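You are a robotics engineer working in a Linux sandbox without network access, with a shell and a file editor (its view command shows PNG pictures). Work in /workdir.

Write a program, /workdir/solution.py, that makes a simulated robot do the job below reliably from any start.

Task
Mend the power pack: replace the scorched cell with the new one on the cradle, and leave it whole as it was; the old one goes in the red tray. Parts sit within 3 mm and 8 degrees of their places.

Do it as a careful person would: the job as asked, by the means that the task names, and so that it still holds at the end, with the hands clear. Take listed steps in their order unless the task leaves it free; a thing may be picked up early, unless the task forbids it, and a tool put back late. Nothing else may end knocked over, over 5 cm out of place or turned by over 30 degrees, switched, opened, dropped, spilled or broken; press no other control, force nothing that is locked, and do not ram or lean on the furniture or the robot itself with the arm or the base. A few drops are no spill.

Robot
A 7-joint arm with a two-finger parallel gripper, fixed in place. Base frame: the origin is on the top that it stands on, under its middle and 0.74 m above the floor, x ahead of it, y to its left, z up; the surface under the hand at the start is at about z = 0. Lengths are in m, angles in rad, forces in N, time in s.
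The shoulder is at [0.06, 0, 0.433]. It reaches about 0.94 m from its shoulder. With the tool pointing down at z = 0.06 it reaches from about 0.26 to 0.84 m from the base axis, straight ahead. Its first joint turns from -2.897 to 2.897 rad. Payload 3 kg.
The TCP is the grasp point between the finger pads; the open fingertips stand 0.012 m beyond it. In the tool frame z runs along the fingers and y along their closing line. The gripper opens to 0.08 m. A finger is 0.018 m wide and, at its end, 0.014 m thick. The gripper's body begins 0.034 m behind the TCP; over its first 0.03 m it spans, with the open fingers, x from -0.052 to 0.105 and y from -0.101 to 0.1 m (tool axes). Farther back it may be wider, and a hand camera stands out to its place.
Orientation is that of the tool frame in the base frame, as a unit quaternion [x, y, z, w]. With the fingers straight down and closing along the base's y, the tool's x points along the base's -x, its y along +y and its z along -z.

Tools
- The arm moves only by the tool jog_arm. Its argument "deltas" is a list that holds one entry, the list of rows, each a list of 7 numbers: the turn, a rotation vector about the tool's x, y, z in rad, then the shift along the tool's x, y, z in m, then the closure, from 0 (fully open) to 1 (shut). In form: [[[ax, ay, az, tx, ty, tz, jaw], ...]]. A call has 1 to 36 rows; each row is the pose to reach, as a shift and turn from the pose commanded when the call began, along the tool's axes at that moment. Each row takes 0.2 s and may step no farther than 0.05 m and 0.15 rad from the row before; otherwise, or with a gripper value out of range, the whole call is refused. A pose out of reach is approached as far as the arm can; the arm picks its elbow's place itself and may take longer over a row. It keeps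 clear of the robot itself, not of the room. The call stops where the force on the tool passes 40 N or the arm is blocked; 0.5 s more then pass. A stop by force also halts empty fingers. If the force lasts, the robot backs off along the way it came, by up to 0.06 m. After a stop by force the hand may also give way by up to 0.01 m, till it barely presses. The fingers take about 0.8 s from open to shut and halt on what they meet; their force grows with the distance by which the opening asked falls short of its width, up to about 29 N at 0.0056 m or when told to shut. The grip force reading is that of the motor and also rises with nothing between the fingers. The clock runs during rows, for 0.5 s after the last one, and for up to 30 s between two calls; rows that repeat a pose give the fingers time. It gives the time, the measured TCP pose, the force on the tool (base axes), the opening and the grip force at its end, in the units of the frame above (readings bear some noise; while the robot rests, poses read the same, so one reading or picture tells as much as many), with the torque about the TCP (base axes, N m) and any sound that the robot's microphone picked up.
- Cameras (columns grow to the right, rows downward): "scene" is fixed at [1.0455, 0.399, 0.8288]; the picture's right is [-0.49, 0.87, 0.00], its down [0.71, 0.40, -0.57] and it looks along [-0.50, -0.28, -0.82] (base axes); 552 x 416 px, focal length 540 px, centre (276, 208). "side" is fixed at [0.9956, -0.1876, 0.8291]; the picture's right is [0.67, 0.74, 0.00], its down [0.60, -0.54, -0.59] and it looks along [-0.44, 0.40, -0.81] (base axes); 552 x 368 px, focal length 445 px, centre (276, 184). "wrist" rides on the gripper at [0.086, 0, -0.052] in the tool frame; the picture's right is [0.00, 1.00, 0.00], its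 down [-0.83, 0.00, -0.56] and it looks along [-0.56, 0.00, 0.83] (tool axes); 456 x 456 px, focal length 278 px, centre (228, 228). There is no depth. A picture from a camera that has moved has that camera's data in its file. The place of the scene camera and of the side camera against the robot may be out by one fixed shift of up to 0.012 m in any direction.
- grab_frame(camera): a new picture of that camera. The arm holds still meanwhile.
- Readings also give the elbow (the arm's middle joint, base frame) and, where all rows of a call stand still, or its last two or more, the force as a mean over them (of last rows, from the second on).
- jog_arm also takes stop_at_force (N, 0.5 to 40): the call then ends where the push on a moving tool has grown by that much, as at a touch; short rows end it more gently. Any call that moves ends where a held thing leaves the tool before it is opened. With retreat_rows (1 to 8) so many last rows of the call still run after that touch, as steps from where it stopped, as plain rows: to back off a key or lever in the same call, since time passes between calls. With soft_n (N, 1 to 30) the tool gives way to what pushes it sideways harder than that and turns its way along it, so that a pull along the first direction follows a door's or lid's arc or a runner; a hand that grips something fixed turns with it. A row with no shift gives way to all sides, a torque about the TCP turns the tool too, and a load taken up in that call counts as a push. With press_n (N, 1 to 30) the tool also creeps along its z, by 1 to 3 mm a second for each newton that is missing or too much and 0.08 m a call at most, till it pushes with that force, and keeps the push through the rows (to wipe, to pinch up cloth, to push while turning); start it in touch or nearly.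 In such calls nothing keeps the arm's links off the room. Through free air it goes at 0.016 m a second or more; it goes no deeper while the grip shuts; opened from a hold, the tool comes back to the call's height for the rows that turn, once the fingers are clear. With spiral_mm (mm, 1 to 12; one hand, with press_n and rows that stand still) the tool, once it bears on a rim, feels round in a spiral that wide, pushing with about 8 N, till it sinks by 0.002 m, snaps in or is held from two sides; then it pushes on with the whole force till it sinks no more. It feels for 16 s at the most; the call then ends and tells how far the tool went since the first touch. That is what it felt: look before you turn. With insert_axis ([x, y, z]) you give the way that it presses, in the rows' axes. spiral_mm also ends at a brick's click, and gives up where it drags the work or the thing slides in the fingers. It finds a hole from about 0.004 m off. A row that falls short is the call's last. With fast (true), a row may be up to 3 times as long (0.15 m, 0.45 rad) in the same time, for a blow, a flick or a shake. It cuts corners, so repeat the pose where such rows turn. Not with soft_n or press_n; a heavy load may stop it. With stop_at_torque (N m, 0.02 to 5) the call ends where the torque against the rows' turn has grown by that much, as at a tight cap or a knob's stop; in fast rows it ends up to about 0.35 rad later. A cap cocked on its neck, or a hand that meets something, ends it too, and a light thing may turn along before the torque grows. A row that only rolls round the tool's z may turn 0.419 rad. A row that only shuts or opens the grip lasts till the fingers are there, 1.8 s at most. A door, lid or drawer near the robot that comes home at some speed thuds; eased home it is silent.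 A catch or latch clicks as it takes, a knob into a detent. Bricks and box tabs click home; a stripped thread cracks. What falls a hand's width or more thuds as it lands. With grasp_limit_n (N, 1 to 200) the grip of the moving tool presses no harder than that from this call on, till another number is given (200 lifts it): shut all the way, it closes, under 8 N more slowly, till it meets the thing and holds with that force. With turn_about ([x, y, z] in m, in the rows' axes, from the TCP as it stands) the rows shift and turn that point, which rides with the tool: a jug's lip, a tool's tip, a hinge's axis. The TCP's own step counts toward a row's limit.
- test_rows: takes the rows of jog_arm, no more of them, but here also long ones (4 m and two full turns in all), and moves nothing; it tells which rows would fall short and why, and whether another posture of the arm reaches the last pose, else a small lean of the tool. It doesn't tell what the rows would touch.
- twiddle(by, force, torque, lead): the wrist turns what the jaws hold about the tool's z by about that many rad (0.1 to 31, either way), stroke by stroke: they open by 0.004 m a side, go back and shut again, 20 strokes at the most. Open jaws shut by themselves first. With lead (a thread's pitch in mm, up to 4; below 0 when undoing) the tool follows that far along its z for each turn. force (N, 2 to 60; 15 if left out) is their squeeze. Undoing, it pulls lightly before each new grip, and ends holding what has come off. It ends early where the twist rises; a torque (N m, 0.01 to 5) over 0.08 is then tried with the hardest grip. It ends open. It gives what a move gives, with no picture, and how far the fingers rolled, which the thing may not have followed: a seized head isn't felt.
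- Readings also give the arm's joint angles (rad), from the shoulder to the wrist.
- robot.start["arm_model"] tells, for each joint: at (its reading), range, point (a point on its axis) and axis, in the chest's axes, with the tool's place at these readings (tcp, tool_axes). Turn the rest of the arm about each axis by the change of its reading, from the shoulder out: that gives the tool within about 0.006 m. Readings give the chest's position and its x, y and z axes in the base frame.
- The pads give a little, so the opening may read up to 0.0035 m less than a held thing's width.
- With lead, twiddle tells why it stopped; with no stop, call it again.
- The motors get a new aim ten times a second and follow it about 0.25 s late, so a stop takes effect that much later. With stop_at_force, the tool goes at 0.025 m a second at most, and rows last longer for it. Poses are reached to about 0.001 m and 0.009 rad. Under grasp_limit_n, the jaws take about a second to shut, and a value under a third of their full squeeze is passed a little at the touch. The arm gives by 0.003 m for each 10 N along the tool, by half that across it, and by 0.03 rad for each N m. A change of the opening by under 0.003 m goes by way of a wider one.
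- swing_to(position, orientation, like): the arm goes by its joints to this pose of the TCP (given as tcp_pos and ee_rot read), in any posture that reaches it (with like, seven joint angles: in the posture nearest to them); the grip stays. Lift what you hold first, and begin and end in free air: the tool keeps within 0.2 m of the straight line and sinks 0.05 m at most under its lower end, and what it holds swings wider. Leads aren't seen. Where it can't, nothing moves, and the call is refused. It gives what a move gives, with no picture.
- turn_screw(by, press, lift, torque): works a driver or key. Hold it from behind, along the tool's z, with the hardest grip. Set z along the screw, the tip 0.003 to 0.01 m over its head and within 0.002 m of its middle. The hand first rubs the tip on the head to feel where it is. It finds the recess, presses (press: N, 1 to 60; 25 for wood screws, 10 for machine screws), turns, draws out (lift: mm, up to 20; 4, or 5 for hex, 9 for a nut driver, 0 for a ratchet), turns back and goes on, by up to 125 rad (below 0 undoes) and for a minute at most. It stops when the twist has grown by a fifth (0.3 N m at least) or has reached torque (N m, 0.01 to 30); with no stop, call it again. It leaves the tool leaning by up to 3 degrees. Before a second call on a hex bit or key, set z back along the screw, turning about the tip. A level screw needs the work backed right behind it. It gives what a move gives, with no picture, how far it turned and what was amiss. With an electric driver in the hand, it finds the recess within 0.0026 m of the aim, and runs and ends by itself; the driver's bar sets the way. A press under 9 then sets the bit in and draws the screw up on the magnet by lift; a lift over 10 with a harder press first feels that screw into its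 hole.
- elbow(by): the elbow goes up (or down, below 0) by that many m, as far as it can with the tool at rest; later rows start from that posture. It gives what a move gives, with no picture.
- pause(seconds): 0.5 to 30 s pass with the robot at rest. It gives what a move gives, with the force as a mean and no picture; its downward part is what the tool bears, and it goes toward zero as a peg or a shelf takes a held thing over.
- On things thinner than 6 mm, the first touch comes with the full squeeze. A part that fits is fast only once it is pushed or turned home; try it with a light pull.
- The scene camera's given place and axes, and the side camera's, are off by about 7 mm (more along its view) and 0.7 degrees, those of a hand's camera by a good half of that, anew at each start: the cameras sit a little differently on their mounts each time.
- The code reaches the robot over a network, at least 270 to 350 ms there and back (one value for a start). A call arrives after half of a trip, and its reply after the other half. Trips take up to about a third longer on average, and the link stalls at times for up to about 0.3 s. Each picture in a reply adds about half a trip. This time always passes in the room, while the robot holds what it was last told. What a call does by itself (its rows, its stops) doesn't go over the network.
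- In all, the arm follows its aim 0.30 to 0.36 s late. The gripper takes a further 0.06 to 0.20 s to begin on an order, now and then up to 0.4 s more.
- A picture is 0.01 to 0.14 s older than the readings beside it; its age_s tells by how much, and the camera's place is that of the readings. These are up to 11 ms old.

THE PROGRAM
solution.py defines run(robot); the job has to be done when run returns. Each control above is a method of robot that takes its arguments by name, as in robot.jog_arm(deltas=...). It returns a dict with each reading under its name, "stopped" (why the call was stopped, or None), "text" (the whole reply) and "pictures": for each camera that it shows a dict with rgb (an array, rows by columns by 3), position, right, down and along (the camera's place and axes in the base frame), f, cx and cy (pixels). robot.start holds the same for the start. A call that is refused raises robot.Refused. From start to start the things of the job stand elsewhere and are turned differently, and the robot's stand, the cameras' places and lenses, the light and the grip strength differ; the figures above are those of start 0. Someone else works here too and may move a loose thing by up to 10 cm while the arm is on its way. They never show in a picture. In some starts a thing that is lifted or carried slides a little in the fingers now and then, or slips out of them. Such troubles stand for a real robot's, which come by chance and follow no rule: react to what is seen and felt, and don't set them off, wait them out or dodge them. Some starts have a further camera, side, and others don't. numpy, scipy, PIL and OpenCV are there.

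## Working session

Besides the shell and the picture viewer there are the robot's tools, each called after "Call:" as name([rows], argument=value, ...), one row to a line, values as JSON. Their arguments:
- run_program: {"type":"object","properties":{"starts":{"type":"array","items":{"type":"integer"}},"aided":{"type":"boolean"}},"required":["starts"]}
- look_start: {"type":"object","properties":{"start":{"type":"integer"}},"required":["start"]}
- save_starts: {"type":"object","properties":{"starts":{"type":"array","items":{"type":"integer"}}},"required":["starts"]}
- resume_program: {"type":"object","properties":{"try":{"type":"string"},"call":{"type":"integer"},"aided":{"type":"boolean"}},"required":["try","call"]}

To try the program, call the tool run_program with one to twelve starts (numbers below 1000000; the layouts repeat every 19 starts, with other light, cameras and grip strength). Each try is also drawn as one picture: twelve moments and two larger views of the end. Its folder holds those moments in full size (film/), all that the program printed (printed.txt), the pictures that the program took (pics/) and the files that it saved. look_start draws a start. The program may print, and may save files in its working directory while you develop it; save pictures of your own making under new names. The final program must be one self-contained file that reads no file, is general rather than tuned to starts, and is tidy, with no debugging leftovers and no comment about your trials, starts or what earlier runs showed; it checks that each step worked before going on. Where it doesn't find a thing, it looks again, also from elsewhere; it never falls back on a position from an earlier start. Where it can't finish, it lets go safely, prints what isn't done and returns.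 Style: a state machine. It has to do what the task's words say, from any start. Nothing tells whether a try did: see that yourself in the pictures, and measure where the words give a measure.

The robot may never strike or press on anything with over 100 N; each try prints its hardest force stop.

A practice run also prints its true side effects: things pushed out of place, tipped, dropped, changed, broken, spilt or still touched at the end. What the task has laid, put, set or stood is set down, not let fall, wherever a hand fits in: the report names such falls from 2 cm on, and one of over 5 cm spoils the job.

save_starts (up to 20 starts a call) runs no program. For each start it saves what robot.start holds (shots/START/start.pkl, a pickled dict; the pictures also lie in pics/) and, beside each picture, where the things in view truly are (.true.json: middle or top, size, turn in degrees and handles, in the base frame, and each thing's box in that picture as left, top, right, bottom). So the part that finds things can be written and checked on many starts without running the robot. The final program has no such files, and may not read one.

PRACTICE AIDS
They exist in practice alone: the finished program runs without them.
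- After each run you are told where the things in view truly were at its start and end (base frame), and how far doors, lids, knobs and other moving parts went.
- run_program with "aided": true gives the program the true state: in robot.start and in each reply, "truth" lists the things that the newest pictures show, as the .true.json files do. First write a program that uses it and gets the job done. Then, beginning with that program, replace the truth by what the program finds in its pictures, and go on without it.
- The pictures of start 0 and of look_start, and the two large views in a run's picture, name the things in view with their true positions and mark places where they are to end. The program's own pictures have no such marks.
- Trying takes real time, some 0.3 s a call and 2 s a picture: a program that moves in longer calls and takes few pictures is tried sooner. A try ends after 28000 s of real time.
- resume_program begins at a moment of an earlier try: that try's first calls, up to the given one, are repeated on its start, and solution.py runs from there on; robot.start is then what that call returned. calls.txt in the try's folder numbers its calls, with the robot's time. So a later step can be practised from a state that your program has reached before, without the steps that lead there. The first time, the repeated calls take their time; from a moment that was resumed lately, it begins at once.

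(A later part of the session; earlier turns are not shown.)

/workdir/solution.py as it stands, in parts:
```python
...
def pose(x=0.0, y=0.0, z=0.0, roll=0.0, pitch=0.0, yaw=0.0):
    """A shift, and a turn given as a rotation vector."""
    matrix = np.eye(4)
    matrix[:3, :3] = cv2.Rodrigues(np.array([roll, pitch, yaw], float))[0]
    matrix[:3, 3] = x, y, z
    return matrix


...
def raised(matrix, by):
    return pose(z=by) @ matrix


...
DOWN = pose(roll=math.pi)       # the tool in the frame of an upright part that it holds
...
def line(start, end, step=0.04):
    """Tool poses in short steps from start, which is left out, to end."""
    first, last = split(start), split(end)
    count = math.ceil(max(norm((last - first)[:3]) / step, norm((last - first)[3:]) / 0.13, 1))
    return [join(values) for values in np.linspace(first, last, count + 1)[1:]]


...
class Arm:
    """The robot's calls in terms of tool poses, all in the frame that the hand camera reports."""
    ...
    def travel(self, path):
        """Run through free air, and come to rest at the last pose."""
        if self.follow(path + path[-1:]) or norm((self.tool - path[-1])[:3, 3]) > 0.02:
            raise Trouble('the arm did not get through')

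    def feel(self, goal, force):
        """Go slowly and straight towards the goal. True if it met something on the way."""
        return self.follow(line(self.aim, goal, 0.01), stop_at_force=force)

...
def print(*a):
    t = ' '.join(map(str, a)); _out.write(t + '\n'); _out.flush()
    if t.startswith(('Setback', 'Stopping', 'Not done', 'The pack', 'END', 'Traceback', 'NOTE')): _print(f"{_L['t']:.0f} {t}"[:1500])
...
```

View /workdir/pics/a.png

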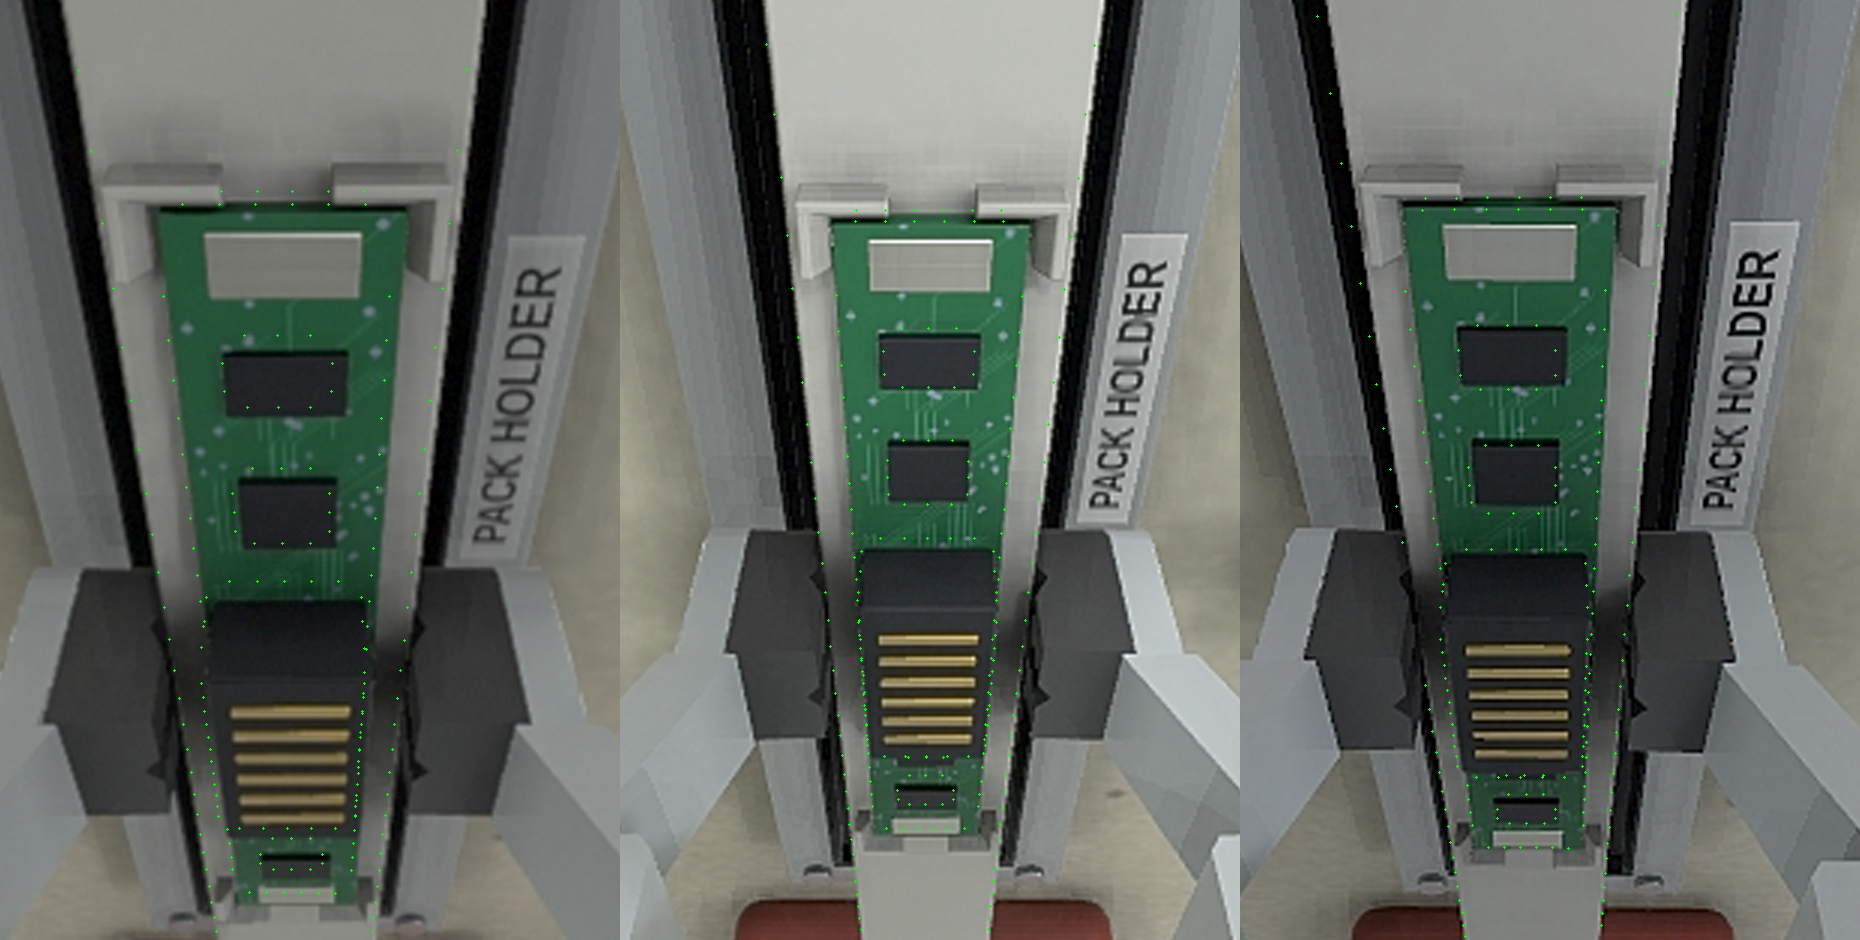

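View /workdir/pics/b.png

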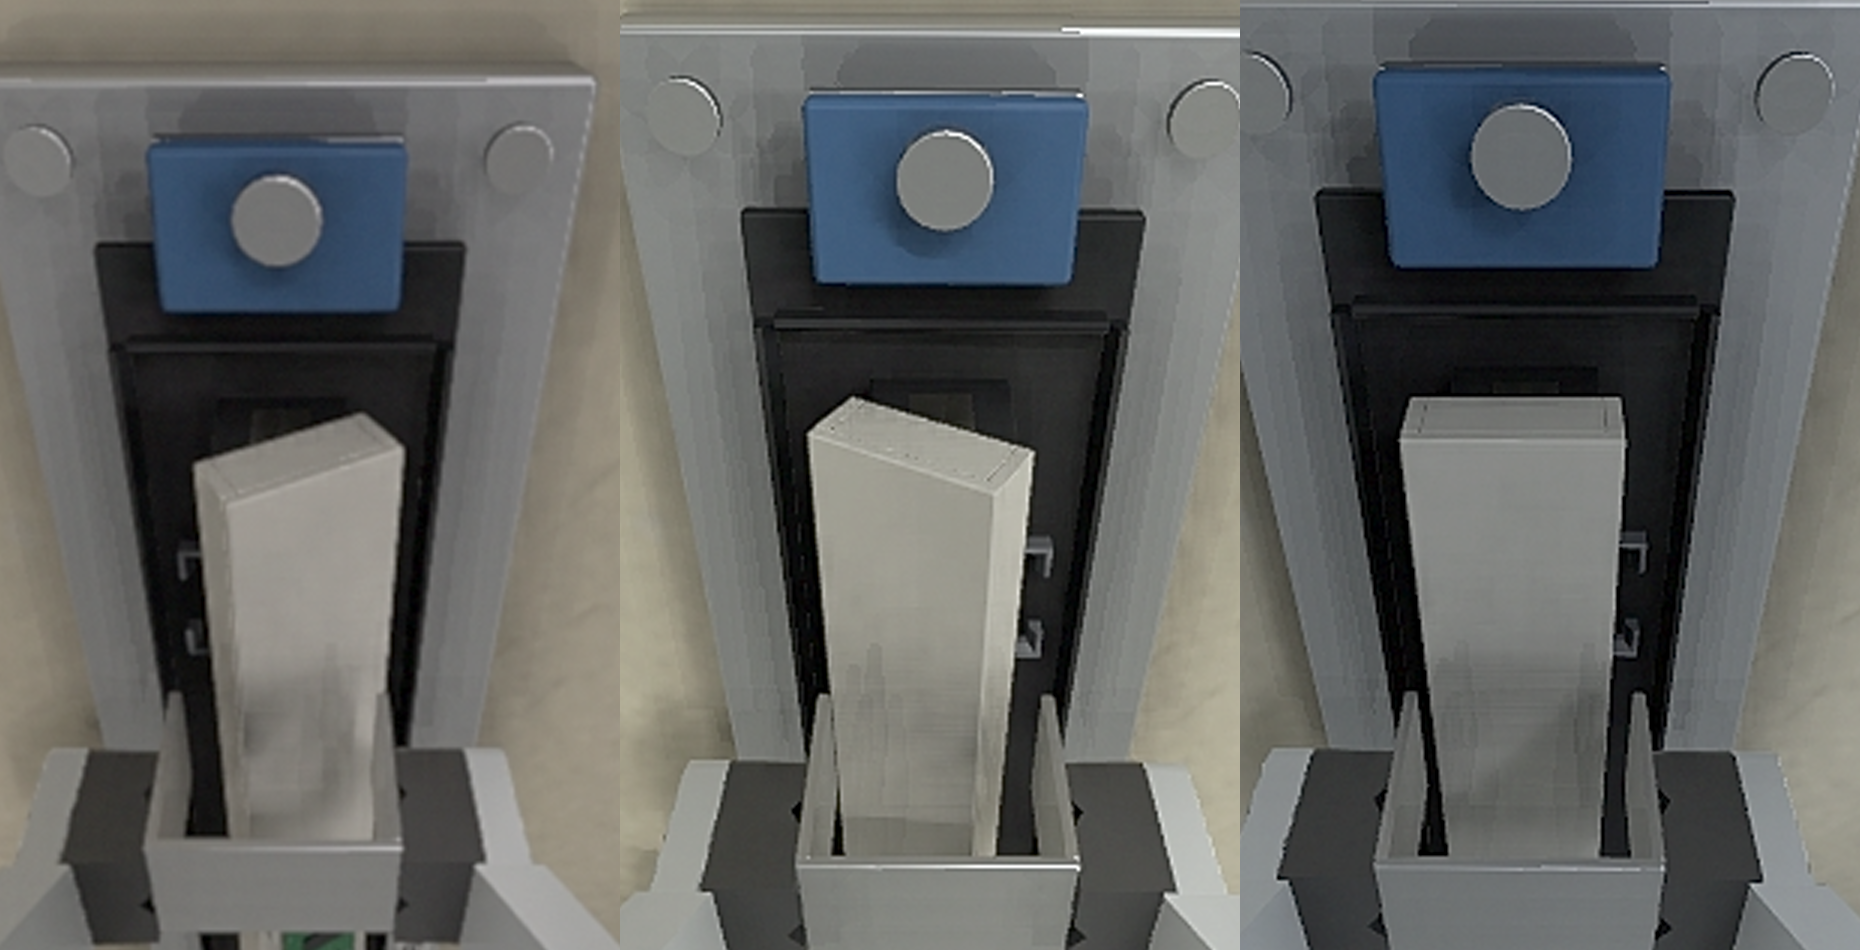

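```bash
cd /workdir && tail -8 runs/014_start2/printed.txt | cut -c1-420; awk '/locate retainer seat/{f=1} f' runs/017_start1/log.txt | head -24 | cut -c1-170; for s in 0 3 13 14; do grep -A1 -E "verify retainer" runs/017_start$s/log.txt | tail -1|cut -c1-170; done
```

```text
{} 0.003 mean [ 0.31 -0.03 -0.37] std [0.43 0.47 0.32] diff std [0.63 0.51 0.36]
[[1.2, -1.2], [0.1, -0.9], [0.4, 0.4], [0.1, 0.1], [0.5, 0.4], [0.5, 0.1], [0.4, 0.3], [0.5, 0.4], [0.5, 0.3], [0.8, 0.4], [0.6, 0.5], [-0.7, -0.5], [0.6, 0.4], [0.6, -0.5], [0.3, -0.3], [0.4, -0.3], [0.1, -0.2], [0.5, -0.4], [-0.7, -0.1], [0.2, -0.4]]
{} 0.01 mean [ 0.01 -0.43 -0.21] std [0.66 0.4  0.33] diff std [0.5  0.37 0.43]
[[-0.0, 0.4], [-0.1, -0.6], [-0.7, -0.4], [-1.2, -0.5], [-1.0, -0.3], [-0.6, -0.1], [-0.3, -0.4], [1.1, -0.4], [0.4, -0.2], [0.1, -0.9], [0.7, -0.6], [0.7, -0.9], [0.9, -0.4], [1.2, -0.2], [0.7, -0.1], [-0.0, -0.1], [-0.2, -0.3], [-0.2, -0.9], [-0.4, -1.3], [-0.3, -1.2]]
{'stop_at_force': 8} 0.003 mean [ 0.16 -0.22 -0.02] std [0.67 0.44 0.48] diff std [0.44 0.53 0.4 ]
[[1.4, -0.2], [1.1, -0.3], [1.5, -0.2], [1.4, -0.2], [0.4, 0.0], [0.5, 0.2], [0.2, 0.0], [0.4, -1.0], [-0.7, -0.8], [-0.6, -0.6], [-0.3, -0.8], [-0.4, -0.6], [-0.3, 0.1], [-0.3, -0.2], [-0.0, -0.2], [-0.6, -1.3], [0.1, 0.2], [0.2, 0.3], [-0.0, 0.1], [-0.1, 0.2]]
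{'stop_at_force': 8} 0.01 mean [ 0.21 -0.15 -0.46] std [0.38 0.45 0.3 ] diff std [0.58 0.4  0.35]
[[-0.4, -1.0], [-0.1, -0.1], [0.1, -0.8], [-0.1, -0.7], [0.1, -0.7], [0.3, -0.2], [0.2, -0.3], [0.3, -0.5], [0.1, -0.4], [-0.1, -0.4], [0.6, -0.2], [0.5, -0.1], [-0.1, 0.3], [1.4, -0.4], [-0.2, -0.4], [0.3, 0.4], [0.4, 0.2], [0.6, 0.5], [0.4, 0.5], [0.5, 0.5]]
 248.8 c127 locate retainer seat
      fit#39 0.89 moved[-1.5 -0.0 0.0 0.0 0.0 0.1] (118.5 -89.3 4.5 | 0 0 3) true-est[1.2 0.3 1.5 yaw -0.1 tilt 0]
 253.7 c129 grasp retainer seat
      held -0.0 -0.0 -8.3 -4.0 2.0 -3.6 w 0.0234
 262.6 c133 lift retainer seat
      fit#40 0.82 moved[1.6 -0.2 2.1 1.2 5.3 2.6] (121.0 -88.7 26.6 | 1 5 5) true-est[-0.3 -0.3 0.3 yaw -0.3 tilt 0]
 264.2 c135 carry retainer seat
 268.7 c136 insert retainer seat
      fit#41 0.86 moved[0.1 0.1 0.1 2.0 -2.5 -0.2] (1.9 -0.7 52.1 | 3 2 -3) true-est[-0.2 0.7 -0.1 yaw 0.2 tilt 0]
      touch 8 at 0.3 0.2 5.4 from goal
 278.0 c143 verify retainer seat
      fit#42 0.93 moved[0.8 0.7 1.6 0.0 -1.7 2.3] (0.8 0.7 33.1 | 0 -2 2) true-est[-1.1 0.3 -0.1 yaw -0.1 tilt 0]
 282.1 c146 locate clip seat
      fit#43 0.75 moved[0.6 -0.1 0.0 0.0 0.0 -0.4] (51.1 -141.2 11.5 | 0 0 3) true-est[-0.3 0.2 -0.5 yaw -0.1 tilt 0]
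 286.1 c148 grasp clip seat
      held 0.3 -0.0 -8.0 2.0 -0.0 -1.7 w 0.0284
 295.1 c152 lift clip seat
      fit#44 0.60 moved[-0.7 0.0 0.8 0.1 -25.7 0.0] (49.9 -140.4 43.9 | 1 -26 2) true-est[0.8 -0.6 -0.9 yaw -0.1 tilt 0]
 298.4 c155 carry clip seat
 302.8 c156 insert clip seat
      fit#45 0.95 moved[0.2 0.0 0.1 0.3 3.0 0.1] (106.7 -1.1 56.3 | 4 -2 -5) true-est[-0.0 0.1 -1.3 yaw 0.3 tilt 1]
      touch 4 at 0.0 0.3 13.7 from goal
 312.6 c164 insert clip seat
      fit#46 0.92 moved[0.1 0.0 0.1 0.3 -1.1 0.0] (106.7 0.2 56.3 | 4 -3 4) true-est[-0.0 -0.2 -1.3 yaw -0.2 tilt 1]
      fit#52 0.90 moved[0.4 -0.1 2.2 -0.0 0.3 -3.2] (0.4 -0.1 33.7 | -0 0 -3) true-est[-0.6 0.1 -0.8 yaw 0.2 tilt 0]
      fit#448 0.90 moved[1.2 -0.0 2.5 -0.0 -5.8 -3.7] (1.2 -0.0 34.0 | -0 -6 -4) true-est[-1.0 0.8 -0.9 yaw 0.2 tilt 0]
      fit#46 0.94 moved[0.5 -0.2 1.9 -0.0 2.6 -2.3] (0.5 -0.2 33.4 | -0 3 -2) true-est[-1.3 -0.0 -0.4 yaw 0.1 tilt 0]
      fit#42 0.94 moved[-0.1 0.7 1.4 0.0 1.5 3.3] (-0.1 0.7 32.9 | 0 1 3) true-est[-0.5 -0.6 0.0 yaw -0.2 tilt 0]
```

```bash
cd /workdir && for s in 5 15 14; do echo == $s; awk '/read_polarity/{f=1} f' runs/017_start$s/log.txt | head -20 | cut -c1-170; done; echo == 13; awk '/ 34[0-9]\.[0-9] c/{f=1} f' runs/017_start13/log.txt | head -12 | cut -c1-170; echo == 0;  awk '/ 33[0-9]\.[0-9] c/{f=1} f' runs/017_start0/log.txt | grep -v "^      fit.*true-est\[.\{0,0\}$" | head -50 | cut -c1-170
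```

```text
== 5
 166.8 c93 read_polarity new cell seat
 170.3 c95 locate new cell seat
      fit#29 0.70 moved[2.3 2.3 4.5 -0.0 116.9 20.7] (301.2 89.6 13.5 | -107 82 1851) true-est[-13.5 0.4 -0.5 yaw -179.1 tilt 7]
 179.6 c99 grasp new cell seat
Setback: the fingers did not close on the new cell.
 188.7 c103 recover new cell seat
 190.3 c104 search new cell seat
      last (301.2 89.6 13.5 | -108 81 1851)
Setback: the arm did not get through.
 197.4 c106 recover new cell seat
Setback: the arm did not get through.
 200.1 c108 recover new cell seat
Setback: the arm did not get through.
 202.7 c110 recover new cell seat
Setback: the arm did not get through.
 205.3 c112 recover new cell seat
Setback: the arm did not get through.
 207.9 c114 recover new cell seat
Setback: the arm did not get through.
 210.6 c116 recover new cell seat
== 15
 162.3 c86 read_polarity new cell seat
 165.8 c88 locate new cell seat
Setback: the arm did not get through.
 174.7 c91 recover new cell seat
 178.5 c93 search new cell seat
      last (188.0 -160.0 9.0 | 0 0 1833)
Setback: row 1 steps farther than a row can; nothing moved.
 180.4 c94 recover new cell seat
Setback: the arm did not get through.
 183.4 c96 recover new cell seat
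Setback: the arm did not get through.
 186.1 c98 recover new cell seat
Setback: the arm did not get through.
 188.8 c100 recover new cell seat
Setback: the arm did not get through.
 191.5 c102 recover new cell seat
Setback: the arm did not get through.
 194.2 c104 recover new cell seat
Setback: the arm did not get through.
 196.9 c106 recover new cell seat
== 14
 175.3 c92 read_polarity new cell seat
 178.8 c94 locate new cell seat
Setback: the arm did not get through.
 186.2 c97 recover new cell seat
 189.4 c99 search new cell seat
      last (120.0 116.0 9.0 | 0 0 3142)
      fit#31 0.99 moved[6.0 1.5 0.7 0.0 3.2 128.6] (114.0 114.5 9.7 | 5 -0 -3013) true-est[0.7 0.2 -0.9 yaw -0.3 tilt 0]
      fit#31 0.75 moved[-1.1 -3.6 -17.4 -0.0 34.7 11.1] (94.1 -0.4 24.6 | 54 -0 -3130) true-est[-11.2 -0.5 -0.8 yaw 179.4 tilt 0]
      fit#31 0.73 moved[-7.4 -3.9 -15.5 0.0 -37.2 -7.9] (22.4 -0.1 26.5 | 58 -0 3133) true-est[-12.0 -0.4 -2.6 yaw -179.5 tilt 0]
      fit#31 0.99 moved[5.7 -2.3 0.7 -0.0 3.6 -20.7] (114.0 114.5 9.7 | 5 0 -3013) true-est[0.7 0.2 -0.9 yaw -0.4 tilt 0]
      fit#31 0.95 moved[-3.9 3.7 -16.4 -0.0 -28.6 8.3] (35.1 -0.3 25.6 | -0 -29 8) true-est[-0.7 0.5 -1.8 yaw -0.4 tilt 0]
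NOTE new cell lies (114.4 112.9 9.0 | -0 -0 -3019) tilt 0 [0.0, 0.018] -> locate true-est[0.7 0.2 -0.9 yaw -0.3 tilt 0]
 202.5 c105 locate new cell seat
      fit#33 0.96 moved[-0.6 -0.2 0.2 0.0 -12.4 0.8] (114.6 114.8 9.9 | -14 -1 -3012) true-est[1.3 0.4 -1.1 yaw -0.4 tilt 0]
 210.8 c109 grasp new cell seat
      held 0.2 -0.0 -6.9 3.5 3.3 -3140.0 w 0.0168
 219.6 c113 lift new cell seat
      fit#34 0.88 moved[0.4 -0.0 0.8 0.1 22.2 -0.4] (116.4 113.9 29.6 | 22 -1 -3011) true-est[1.0 -0.4 -1.8 yaw -0.4 tilt 1]
 221.0 c115 carry new cell seat
 229.7 c117 insert new cell seat
== 13
 343.3 c195 verify clip seat
      fit#50 0.87 moved[0.2 -0.1 0.6 0.0 -22.1 2.7] (106.7 -0.1 27.1 | 0 -22 3) true-est[-0.0 -0.1 -0.1 yaw -0.2 tilt 0]
 347.0 c198 locate clip seat
      fit#51 0.77 moved[0.8 0.0 0.0 0.0 0.0 -0.2] (-49.3 -90.3 11.5 | 0 0 -1) true-est[-0.3 0.3 -0.5 yaw 0.1 tilt 0]
 351.4 c200 grasp clip seat
      touch 6 at 0.2 0.7 7.9 from goal
Setback: the fingers met something over the clip.
 357.3 c202 recover clip seat
 360.5 c204 search clip seat
      last (-49.3 -90.3 11.5 | 0 0 -1)
      fit#54 0.81 moved[-0.7 -0.7 0.6 -36.6 53.8 6.4] (-50.0 -91.0 12.1 | -37 54 5) true-est[0.4 1.0 -1.1 yaw -0.2 tilt 0]
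      fit#54 0.81 moved[2.3 -0.7 0.6 -36.7 54.0 6.5] (-50.0 -91.0 12.1 | -37 54 5) true-est[0.4 1.0 -1.1 yaw -0.2 tilt 0]
== 0
 334.1 c186 lift clip seat
      fit#54 0.65 moved[-0.8 0.1 0.9 0.0 -23.7 0.1] (49.7 -139.0 44.9 | -1 -25 -1) true-est[0.2 0.1 -0.9 yaw 0.1 tilt 0]
 337.0 c189 carry clip seat
      STOP call 190 t 341.2: stopped in row 13: the held thing left the tool; the commanded pose is now the measured one w 0.0
Setback: the part left the fingers.
 341.2 c190 recover clip seat
 342.8 c191 search clip seat
      last (106.7 0.0 54.5 | -4 -2 3)
      fit#57 0.73 moved[8.3 5.9 -0.4 -17.3 -70.8 33.1] (-52.6 -141.6 11.1 | -17 -71 36) true-est[2.6 1.5 -0.2 yaw -1.1 tilt 0]
      fit#57 0.54 moved[2.5 12.2 5.1 204.3 61.7 -127.4] (88.6 -110.9 16.6 | 204 62 -124) true-est[1.3 0.1 -1.6 yaw 6.8 tilt 90]
      fit#57 0.53 moved[2.3 0.6 -14.8 5.3 48.5 26.0] (169.2 -24.5 8.7 | -34 42 1600) true-est[-84.1 81.8 6.3 yaw -91.6 tilt 90]
NOTE clip lies (-49.4 -141.3 11.0 | 0 0 18) tilt 0 [0.0, 0.023] -> locate true-est[2.6 1.5 -0.2 yaw -1.1 tilt 0]
 354.1 c197 locate clip seat
      fit#59 0.71 moved[3.2 1.7 1.4 23.3 92.5 -33.2] (-49.5 -139.8 12.7 | 6 22 3) true-est[-0.5 -0.2 -1.7 yaw 0.9 tilt 0]
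 362.7 c201 grasp clip seat
      held -0.2 -0.0 -7.9 -2.4 1.8 2.3 w 0.0285
 372.6 c206 lift clip seat
      fit#60 0.59 moved[-1.2 0.1 -0.6 -0.5 -41.5 -0.0] (-49.9 -139.2 44.2 | 4 -19 3) true-est[0.8 0.2 -0.2 yaw -0.1 tilt 0]
 375.4 c209 carry clip seat
 380.3 c210 insert clip seat
      fit#61 0.88 moved[-0.0 -0.0 0.1 -1.0 -0.8 0.2] (106.5 1.0 54.5 | -5 -3 3) true-est[0.3 0.1 -0.5 yaw -0.1 tilt 1]
      heard snap
      touch 8 at -0.8 0.3 4.8 from goal
 388.5 c216 verify clip seat
      fit#62 0.84 moved[0.7 0.1 1.2 0.0 -28.5 1.0] (107.2 0.1 27.7 | 0 -29 1) true-est[-0.4 0.0 -0.8 yaw -0.0 tilt 0]
 392.0 c219 locate clip seat
      fit#63 0.00 moved[1.0 -4.5 0.0 0.0 0.0 -0.1] (-49.6 -144.5 11.5 | 0 0 -0) 
 396.3 c221 search clip seat
      last (-50.6 -140.0 11.5 | 0 0 -0)
      fit#66 0.61 moved[-10.8 -8.1 4.2 50.8 -64.2 51.8] (92.6 -6.8 54.0 | 91 -11 1621) true-est[6.2 -14.6 -27.0 yaw -92.8 tilt 0]
      fit#66 0.45 moved[-0.6 2.3 1.1 81.2 -32.3 479.7] (88.1 -23.7 24.6 | 69 -52 -44) true-est[17.6 24.7 2.3 yaw 2.7 tilt 0]
NOTE clip lies (107.5 -1.2 27.0 | 0 0 1) tilt 0 [0.015, 0.038] -> locate true-est[6.2 -14.6 -27.0 yaw -92.8 tilt 0]
 408.0 c227 locate clip seat
      fit#68 0.29 moved[1.2 -9.5 2.4 22.7 -7.1 -103.5] (102.1 -5.2 55.9 | 113 7 1518) true-est[5.6 -4.4 -29.0 yaw -86.9 tilt 0]
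 415.1 c231 search clip seat
      last (92.6 -6.8 54.0 | 91 -11 1621)
      fit#71 0.60 moved[0.9 -3.2 7.7 57.5 -67.4 136.1] (89.0 -114.7 19.2 | 112 77 3063) true-est[-0.7 -3.9 -4.2 yaw -175.5 tilt 90]
      fit#71 0.58 moved[2.0 -1.0 -14.3 -56.0 64.6 7.8] (169.6 -25.0 9.2 | -96 4 1627) true-est[28.5 61.2 17.7 yaw -93.2 tilt 0]
      fit#71 0.48 moved[-3.9 -1.1 -13.8 78.2 -62.0 -126.6] (101.4 200.0 22.7 | 109 15 1493) true-est[-198.9 -21.2 4.3 yaw -85.4 tilt 0]
NOTE clip lies (90.6 -112.2 15.0 | 0 0 1) tilt 90 [0.0, 0.029] -> locate true-est[-0.7 -3.9 -4.2 yaw -175.5 tilt 90]
 430.6 c238 locate clip seat
      fit#73 0.53 moved[-0.5 -7.4 -0.7 -45.5 36.8 79.2] (89.9 -107.4 18.1 | -57 -5 -3138) true-est[0.0 3.5 -3.1 yaw 179.9 tilt 90]
 440.1 c242 search clip seat
      last (89.0 -114.7 19.2 | 112 77 3063)
      fit#76 0.69 moved[-0.0 -7.2 5.8 -19.7 -50.6 35.1] (89.5 -107.6 17.3 | 77 -34 3098) true-est[-0.5 3.3 -2.3 yaw -177.5 tilt 90]
      fit#76 0.56 moved[0.8 -2.4 -16.2 42.2 -55.3 35.4] (170.0 -29.3 7.3 | 80 -3 1790) true-est[42.4 55.3 19.7 yaw -102.5 tilt 0]
NOTE clip lies (90.6 -112.2 15.0 | 0 0 1) tilt 90 [0.0, 0.029] -> locate true-est[-0.5 3.3 -2.3 yaw -177.5 tilt 90]
 457.3 c249 locate clip seat
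      fit#78 0.51 moved[-0.8 0.3 0.4 35.3 19.3 38.0] (90.3 -107.9 17.6 | 48 21 3137) true-est[0.4 3.0 -2.7 yaw -179.7 tilt 90]
 466.2 c253 search clip seat
```

```bash
cd /workdir && cat > dev/x1.py <<'E'
def run(robot):
    arm=Arm(robot); arm.opening=0.035
    base=pose(0.47,0.33,0,yaw=math.atan2(.33,.41)+math.pi-0.0)
    arm.travel(line(arm.aim,raised(base,0.12)@DOWN))
    for p,r in ((0,0),(20,0),(40,0),(48,0),(55,0),(62,0),(70,0),(-20,0),(-26,0),(-32,0),(-40,0),(0,15),(0,25),(0,35),(0,50),(-20,20),(30,25),(30,-25)):
        T=base@DOWN@pose(pitch=math.radians(p))@pose(roll=math.radians(r))
        try:
            arm.travel(line(arm.aim,raised(T,0.09))); arm.feel(raised(T,0.0),3)
            print(p,r,'z',round(arm.tool[2,3]*1000,1),'q',arm.robot.pause(seconds=0.5)['joint angles'])
            arm.travel(line(arm.aim,raised(arm.aim,0.09-arm.aim[2,3])))
        except Trouble as t: print(p,r,t)
E
cat src/[a-e]_*.py dev/x1.py > solution.py
```

```text
(no output)
```

Call:
run_program(starts=[0], aided=true)

```text
start 0: the program ran to its end; ended at 149 s after 73 calls; force stops 3, the hardest at 40 N; side effects: none; picture: runs/018_start0/film.png
truly, at the start (base frame, m): cell middle [0.318, -0.06, 0.009], turned 108.0 degrees; battery cover middle [0.5, 0.135, 0.032], turned 180.0 degrees; scrap top [0.795, 0.135, 0.004], turned 180.0 degrees; cradle middle [0.22, 0.15, 0.008], turned 180.0 degrees
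truly, at the end (base frame, m): cell middle [0.318, -0.06, 0.009], turned 108.0 degrees; battery cover middle [0.5, 0.135, 0.032], turned 180.0 degrees; scrap top [0.795, 0.135, 0.004], turned 180.0 degrees; cradle middle [0.22, 0.15, 0.008], turned 180.0 degrees; red tray middle [0.795, 0.135, 0.011], turned 180.0 degrees
0 0 z 12.6 q [0.609, 0.84, 0.044, 2.128, -0.159, 0.176, 0.113]
20 0 z 14.9 q [0.585, 0.895, 0.093, 1.876, -0.124, 0.726, 0.082]
40 0 z 15.2 q [0.592, 1.082, 0.103, 1.496, -0.096, 1.271, 0.056]
48 0 z 15.1 q [0.602, 1.187, 0.101, 1.312, -0.093, 1.484, 0.056]
55 0 z 16.8 q [0.611, 1.306, 0.101, 1.105, -0.089, 1.696, 0.045]
62 0 z 24.8 q [0.628, 1.449, 0.099, 0.841, -0.084, 1.937, 0.038]
70 0 z 80.8 q [0.653, 1.574, 0.084, 0.51, -0.072, 2.285, 0.03]
-20 0 z 14.9 q [0.71, 0.901, -0.049, 2.258, -0.103, -0.365, 0.115]
-26 0 z 15.1 q [0.723, 0.944, -0.056, 2.274, -0.08, -0.532, 0.098]
-32 0 z 86.0 q [0.733, 0.757, -0.061, 2.419, -0.056, -0.567, 0.08]
-40 0 z 88.6 q [0.693, 0.752, -0.01, 2.424, -0.002, -0.574, 0.012]
0 15 z 20.2 q [1.187, 0.895, -0.386, 2.121, 0.192, 0.236, 0.061]
0 25 z 24.8 q [1.388, 0.967, -0.543, 2.1, 0.091, 0.311, 0.257]
0 35 z 28.5 q [1.538, 1.051, -0.651, 2.066, 0.014, 0.407, 0.408]
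0 50 z 50.0 q [1.726, 1.162, -0.778, 2.019, -0.087, 0.595, 0.572]
-20 20 z 24.0 q [1.393, 1.009, -0.557, 2.26, -0.023, -0.216, 0.517]
30 25 z 26.0 q [1.131, 1.019, -0.356, 1.709, -0.056, 1.025, 0.093]
30 -25 z 26.0 q [0.642, 0.97, -0.079, 1.696, 0.511, 1.096, -0.358]
```

```bash
cd /workdir && cat mk.sh && wc -l src/* && cat src/a_head.py src/b_models.py
```

```text
#!/bin/sh
# mk.sh [dev]
cd /workdir
if [ "$1" = dev ]; then cat src/[a-z]_*.py > solution.py; else cat src/[a-y]_*.py > solution.py; fi
python3 -m py_compile solution.py && wc -l solution.py; rm -rf __pycache__
   81 src/a_head.py
  143 src/b_models.py
  248 src/c_vision.py
  147 src/d_arm.py
  133 src/e_bench.py
  390 src/f_job.py
   85 src/z_hook.py
 1227 total
"""Mend the power pack: open it, swap the scorched cell for the new one, and close it again.

The hand camera finds each part by fitting a wire model of it to the edges in the pictures, on the
table and again between the fingers. A state machine works through a list of moves (part, goal).

Poses are 4 x 4 matrices. A part's frame has its origin in the part's middle, x along the pack and z
up; a cell's x points to its red end. The pack's frame lies on the table under the pack's middle.
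"""
import itertools
import math
from collections import namedtuple

import cv2
import numpy as np
from numpy.linalg import inv, norm
from scipy.spatial.transform import Rotation


# ---------------------------------------------------------------------------------------- geometry

def pose(x=0.0, y=0.0, z=0.0, roll=0.0, pitch=0.0, yaw=0.0):
    """A shift, and a turn given as a rotation vector."""
    matrix = np.eye(4)
    matrix[:3, :3] = cv2.Rodrigues(np.array([roll, pitch, yaw], float))[0]
    matrix[:3, 3] = x, y, z
    return matrix


def vector(matrix):
    """The six numbers that pose() makes this matrix from."""
    return np.r_[matrix[:3, 3], Rotation.from_matrix(matrix[:3, :3]).as_rotvec()]


def apply(matrix, points):
    return np.asarray(points) @ matrix[:3, :3].T + matrix[:3, 3]


def raised(matrix, by):
    return pose(z=by) @ matrix


def at_height(matrix, z):
    return raised(matrix, z - matrix[2, 3])


def heading(matrix):
    """The direction of a frame's x axis on the table."""
    return math.atan2(matrix[1, 0], matrix[0, 0])


def level(matrix):
    """The upright frame with the same place and heading."""
    return pose(*matrix[:3, 3], yaw=heading(matrix))


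def wrap(angle):
    return (angle + math.pi) % (2 * math.pi) - math.pi


def blend(start, end, share):
    """The pose that lies this share of the straight way from start to end."""
    return start @ pose(*share * vector(inv(start) @ end))


def corners(low, high):
    return np.array(list(itertools.product(*zip(low, high))))


def lattice(low, high, step):
    """Points that fill a box, its faces included."""
    spans = [np.linspace(a, b, math.ceil((b - a) / step) + 1) for a, b in zip(low, high)]
    return np.stack(np.meshgrid(*spans, indexing='ij'), -1).reshape(-1, 3)


def ramp(value, zero, one):
    return np.clip((value - zero) / (one - zero), 0, 1)


X_AXIS = np.array([1.0, 0, 0])
DOWN = pose(roll=math.pi)       # the tool in the frame of an upright part that it holds
HALF_TURN = pose(yaw=math.pi)


# ------------------------------------------------------------------------------------- wire models

# How much a pixel looks like a material, from its log brightness and its log red-to-blue and
# green-to-magenta ratios, all three less those of the table.
MATERIALS = {
    'table': lambda light, warm, green: (ramp(warm, -0.075, -0.045) * ramp(warm, 0.22, 0.15)
                                         * ramp(abs(green), 0.07, 0.04) * ramp(light, -1.4, -1.1)),
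    'black': lambda light, warm, green: (ramp(light, -0.55, -0.9) * ramp(abs(warm + 0.2), 0.4, 0.25)
                                         * ramp(abs(green), 0.25, 0.15)),
    'steel': lambda light, warm, green: (ramp(warm, -0.05, -0.12) * ramp(warm, -0.4, -0.3)
                                         * ramp(light, -1.1, -0.7) * ramp(abs(green), 0.2, 0.1)),
    'cream': lambda light, warm, green: (ramp(warm, -0.03, -0.08) * ramp(warm, -0.21, -0.16)
                                         * ramp(light, -0.8, -0.4)),
    'blue': lambda light, warm, green: ramp(warm, -0.45, -0.7) * ramp(green, -0.25, -0.15),
    'green': lambda light, warm, green: ramp(green, 0.12, 0.3),
    'purple': lambda light, warm, green: ramp(green, -0.14, -0.24) * ramp(warm, 0.0, -0.2),
    'red': lambda light, warm, green: ramp(green, -0.15, -0.28) * ramp(warm, 0.2, 0.45),
    'any': lambda light, warm, green: np.ones_like(light),
}

Box = namedtuple('Box', 'low high material')
EDGE = np.dtype([('point', 'f8', 3), ('span', 'f8', 3), ('faces', 'f8', (2, 3)), ('crease', '?'),
                 ('material', 'U6')])


def box(x, y, z, material='any'):
    """A box from its ranges in mm; a single number is a half width about zero."""
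    ranges = np.array([(-r, r) if np.isscalar(r) else sorted(r) for r in (x, y, z)]) / 1000
    return Box(ranges[:, 0], ranges[:, 1], material)


def box_edges(solid, others):
    """Samples on a box's edges, but not where another box of the same material goes on flush."""
    unit, edges = np.eye(3), []
    for axis, sides in itertools.product(range(3), itertools.product((-1, 1), repeat=2)):
        faces = [side * unit[(axis + 1 + i) % 3] for i, side in enumerate(sides)]
        corner = np.where(faces[0] + faces[1] > 0, solid.high, solid.low)
        length = solid.high[axis] - solid.low[axis]
        count = int(min(length / 0.0025, 12 + length / 0.008))
        for step in range(count):
            point = corner + unit[axis] * length * (0.05 + 0.9 * (step + 0.5) / count)
            beside = point + 1e-4 * np.outer((1, -1), faces[0] - faces[1])
            if not any(((beside > o.low) & (beside < o.high)).all(1).any()
                       for o in others if o.material == solid.material):
                edges.append((point, unit[axis] * length / count, faces, solid.material != 'black',
                              solid.material))
    return edges


def outward(angle):
    return np.array([0, math.cos(angle), math.sin(angle)])


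def rod_edges(start, end, radius, material):
    """Samples on the outline of a rod along x, from sizes in mm."""
    half = math.pi / 24
    return [((x * X_AXIS + radius * outward(angle)) / 1000, 0.003 * X_AXIS,
             (outward(angle - half), outward(angle + half)), False, material)
            for angle in np.arange(24) * 2 * half
            for x in np.linspace(start + 2, end - 2, round((end - start) / 3.3))]


def ring_edges(x, radius, kind):
    """Samples on a circle round x, from sizes in mm: a rod's rounded end, a band on it, or a disc."""
    edges, cap = [], math.copysign(1, x) * X_AXIS
    for angle in np.arange(24) * math.pi / 12:
        out = outward(angle)
        faces = {'end': (out, cap), 'band': (out, out), 'disc': (cap, cap)}[kind]
        edges.append(((x * X_AXIS + radius * out) / 1000, radius * math.pi / 12000 * np.cross(X_AXIS, out),
                      faces, kind != 'end', 'any'))
    return edges


def placed(frame, edges):
    turn = frame[:3, :3].T
    return [(apply(frame, point), span @ turn, np.array(faces) @ turn, *rest)
            for point, span, faces, *rest in edges]


class Shape:
    """Edge samples to look for in a picture, and the boxes that hide what lies behind them."""

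    def __init__(self, boxes, edges=(), cores=()):
        self.boxes = [*boxes, *cores]
        self.edges = np.array([e for b in boxes for e in box_edges(b, boxes)] + list(edges), EDGE)
        self.low = self.edges['point'].min(0)
        self.high = self.edges['point'].max(0)
        self.hull = list(boxes) or [Box(self.low, self.high, 'any')]
        self.corners = corners(self.low, self.high)


def hidden(eye, points, boxes):
    """Which points a box hides from the eye."""
    result = np.zeros(len(points), bool)
    ray = points - eye + 1e-12
    for solid in boxes:
        first, second = (solid.low + 2e-4 - eye) / ray, (solid.high - 2e-4 - eye) / ray
        enter, leave = np.minimum(first, second).max(1), np.maximum(first, second).min(1)
        result |= (enter < leave) & (enter < 1) & (leave > 0)
    return result


def finger_boxes(opening):
    """The fingers in the tool's frame."""
    half = opening * 500
    return [b for side in (-1, 1) for b in (
        box(11, (side * (half + 0.5), side * (half + 18)), (-13, 13)),
        box(11, (side * (half + 7), side * (half + 30)), (-28, -4)),
        box(17, (side * (half + 3), side * (half + 36)), (-50, -24)))]


def cell_shape(wrapper):
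    return Shape([], rod_edges(-32, 20, 9.25, wrapper) + rod_edges(20, 30.5, 9.25, 'red')
                 + ring_edges(-32.2, 9, 'end') + ring_edges(31.2, 9, 'end') + ring_edges(20, 9.25, 'band')
                 + ring_edges(30.5, 9.25, 'band') + ring_edges(-32.5, 7, 'disc') + ring_edges(32.5, 4, 'disc'),
                 cores=[box((-32, 31), 6.3, 6.3)])


def board_boxes(floor):
    """The green board with its connector and chips, lying at this height in mm."""
    top = floor + 1.8
    return [box(55, 8, (floor, top), 'green'), box(15, 7, (top, floor + 10), 'black'),
            *[box((s * a, s * b), 4, (top, top + 1.2), 'black')
              for s in (-1, 1) for a, b in ((22, 30), (38, 44))]]


HOLDER_BOXES = [box(185, 37.5, (0, 12), 'steel'), box(166, 24, (12, 15), 'black'),
                box((160, 180), 15, (15, 20), 'blue'), box((-160, -180), 15, (15, 20), 'blue')]
SCREW_HEADS = [edge for x in (-0.172, 0.172)
               for edge in placed(pose(x, pitch=-math.pi / 2), ring_edges(24.5, 5, 'disc'))]
HOLDER = Shape(HOLDER_BOXES, SCREW_HEADS)
CLOSED_PACK = Shape(HOLDER_BOXES + [box(151, 20, (15, 49), 'black')], SCREW_HEADS)
COVER = Shape([box(151, 20, 17, 'black')])
CLIP = Shape([box(9, 14.5, (10.3, 11.5), 'steel'), box(9, (13.3, 14.5), (-11.5, 10.3), 'steel'),
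              box(9, (-13.3, -14.5), (-11.5, 10.3), 'steel')])
BARE_RETAINER = Shape([box(147, 12, 4.5, 'cream')])
RETAINER = Shape(BARE_RETAINER.boxes + board_boxes(4.5))
BOARD = Shape(board_boxes(-5))
BAYS = Shape([box(149, 10, (15, 33))])
TRAY = Shape([box(70, 60, (0, 22), 'red')])
NEW_CELL, OLD_CELL = cell_shape('purple'), cell_shape('any')
```

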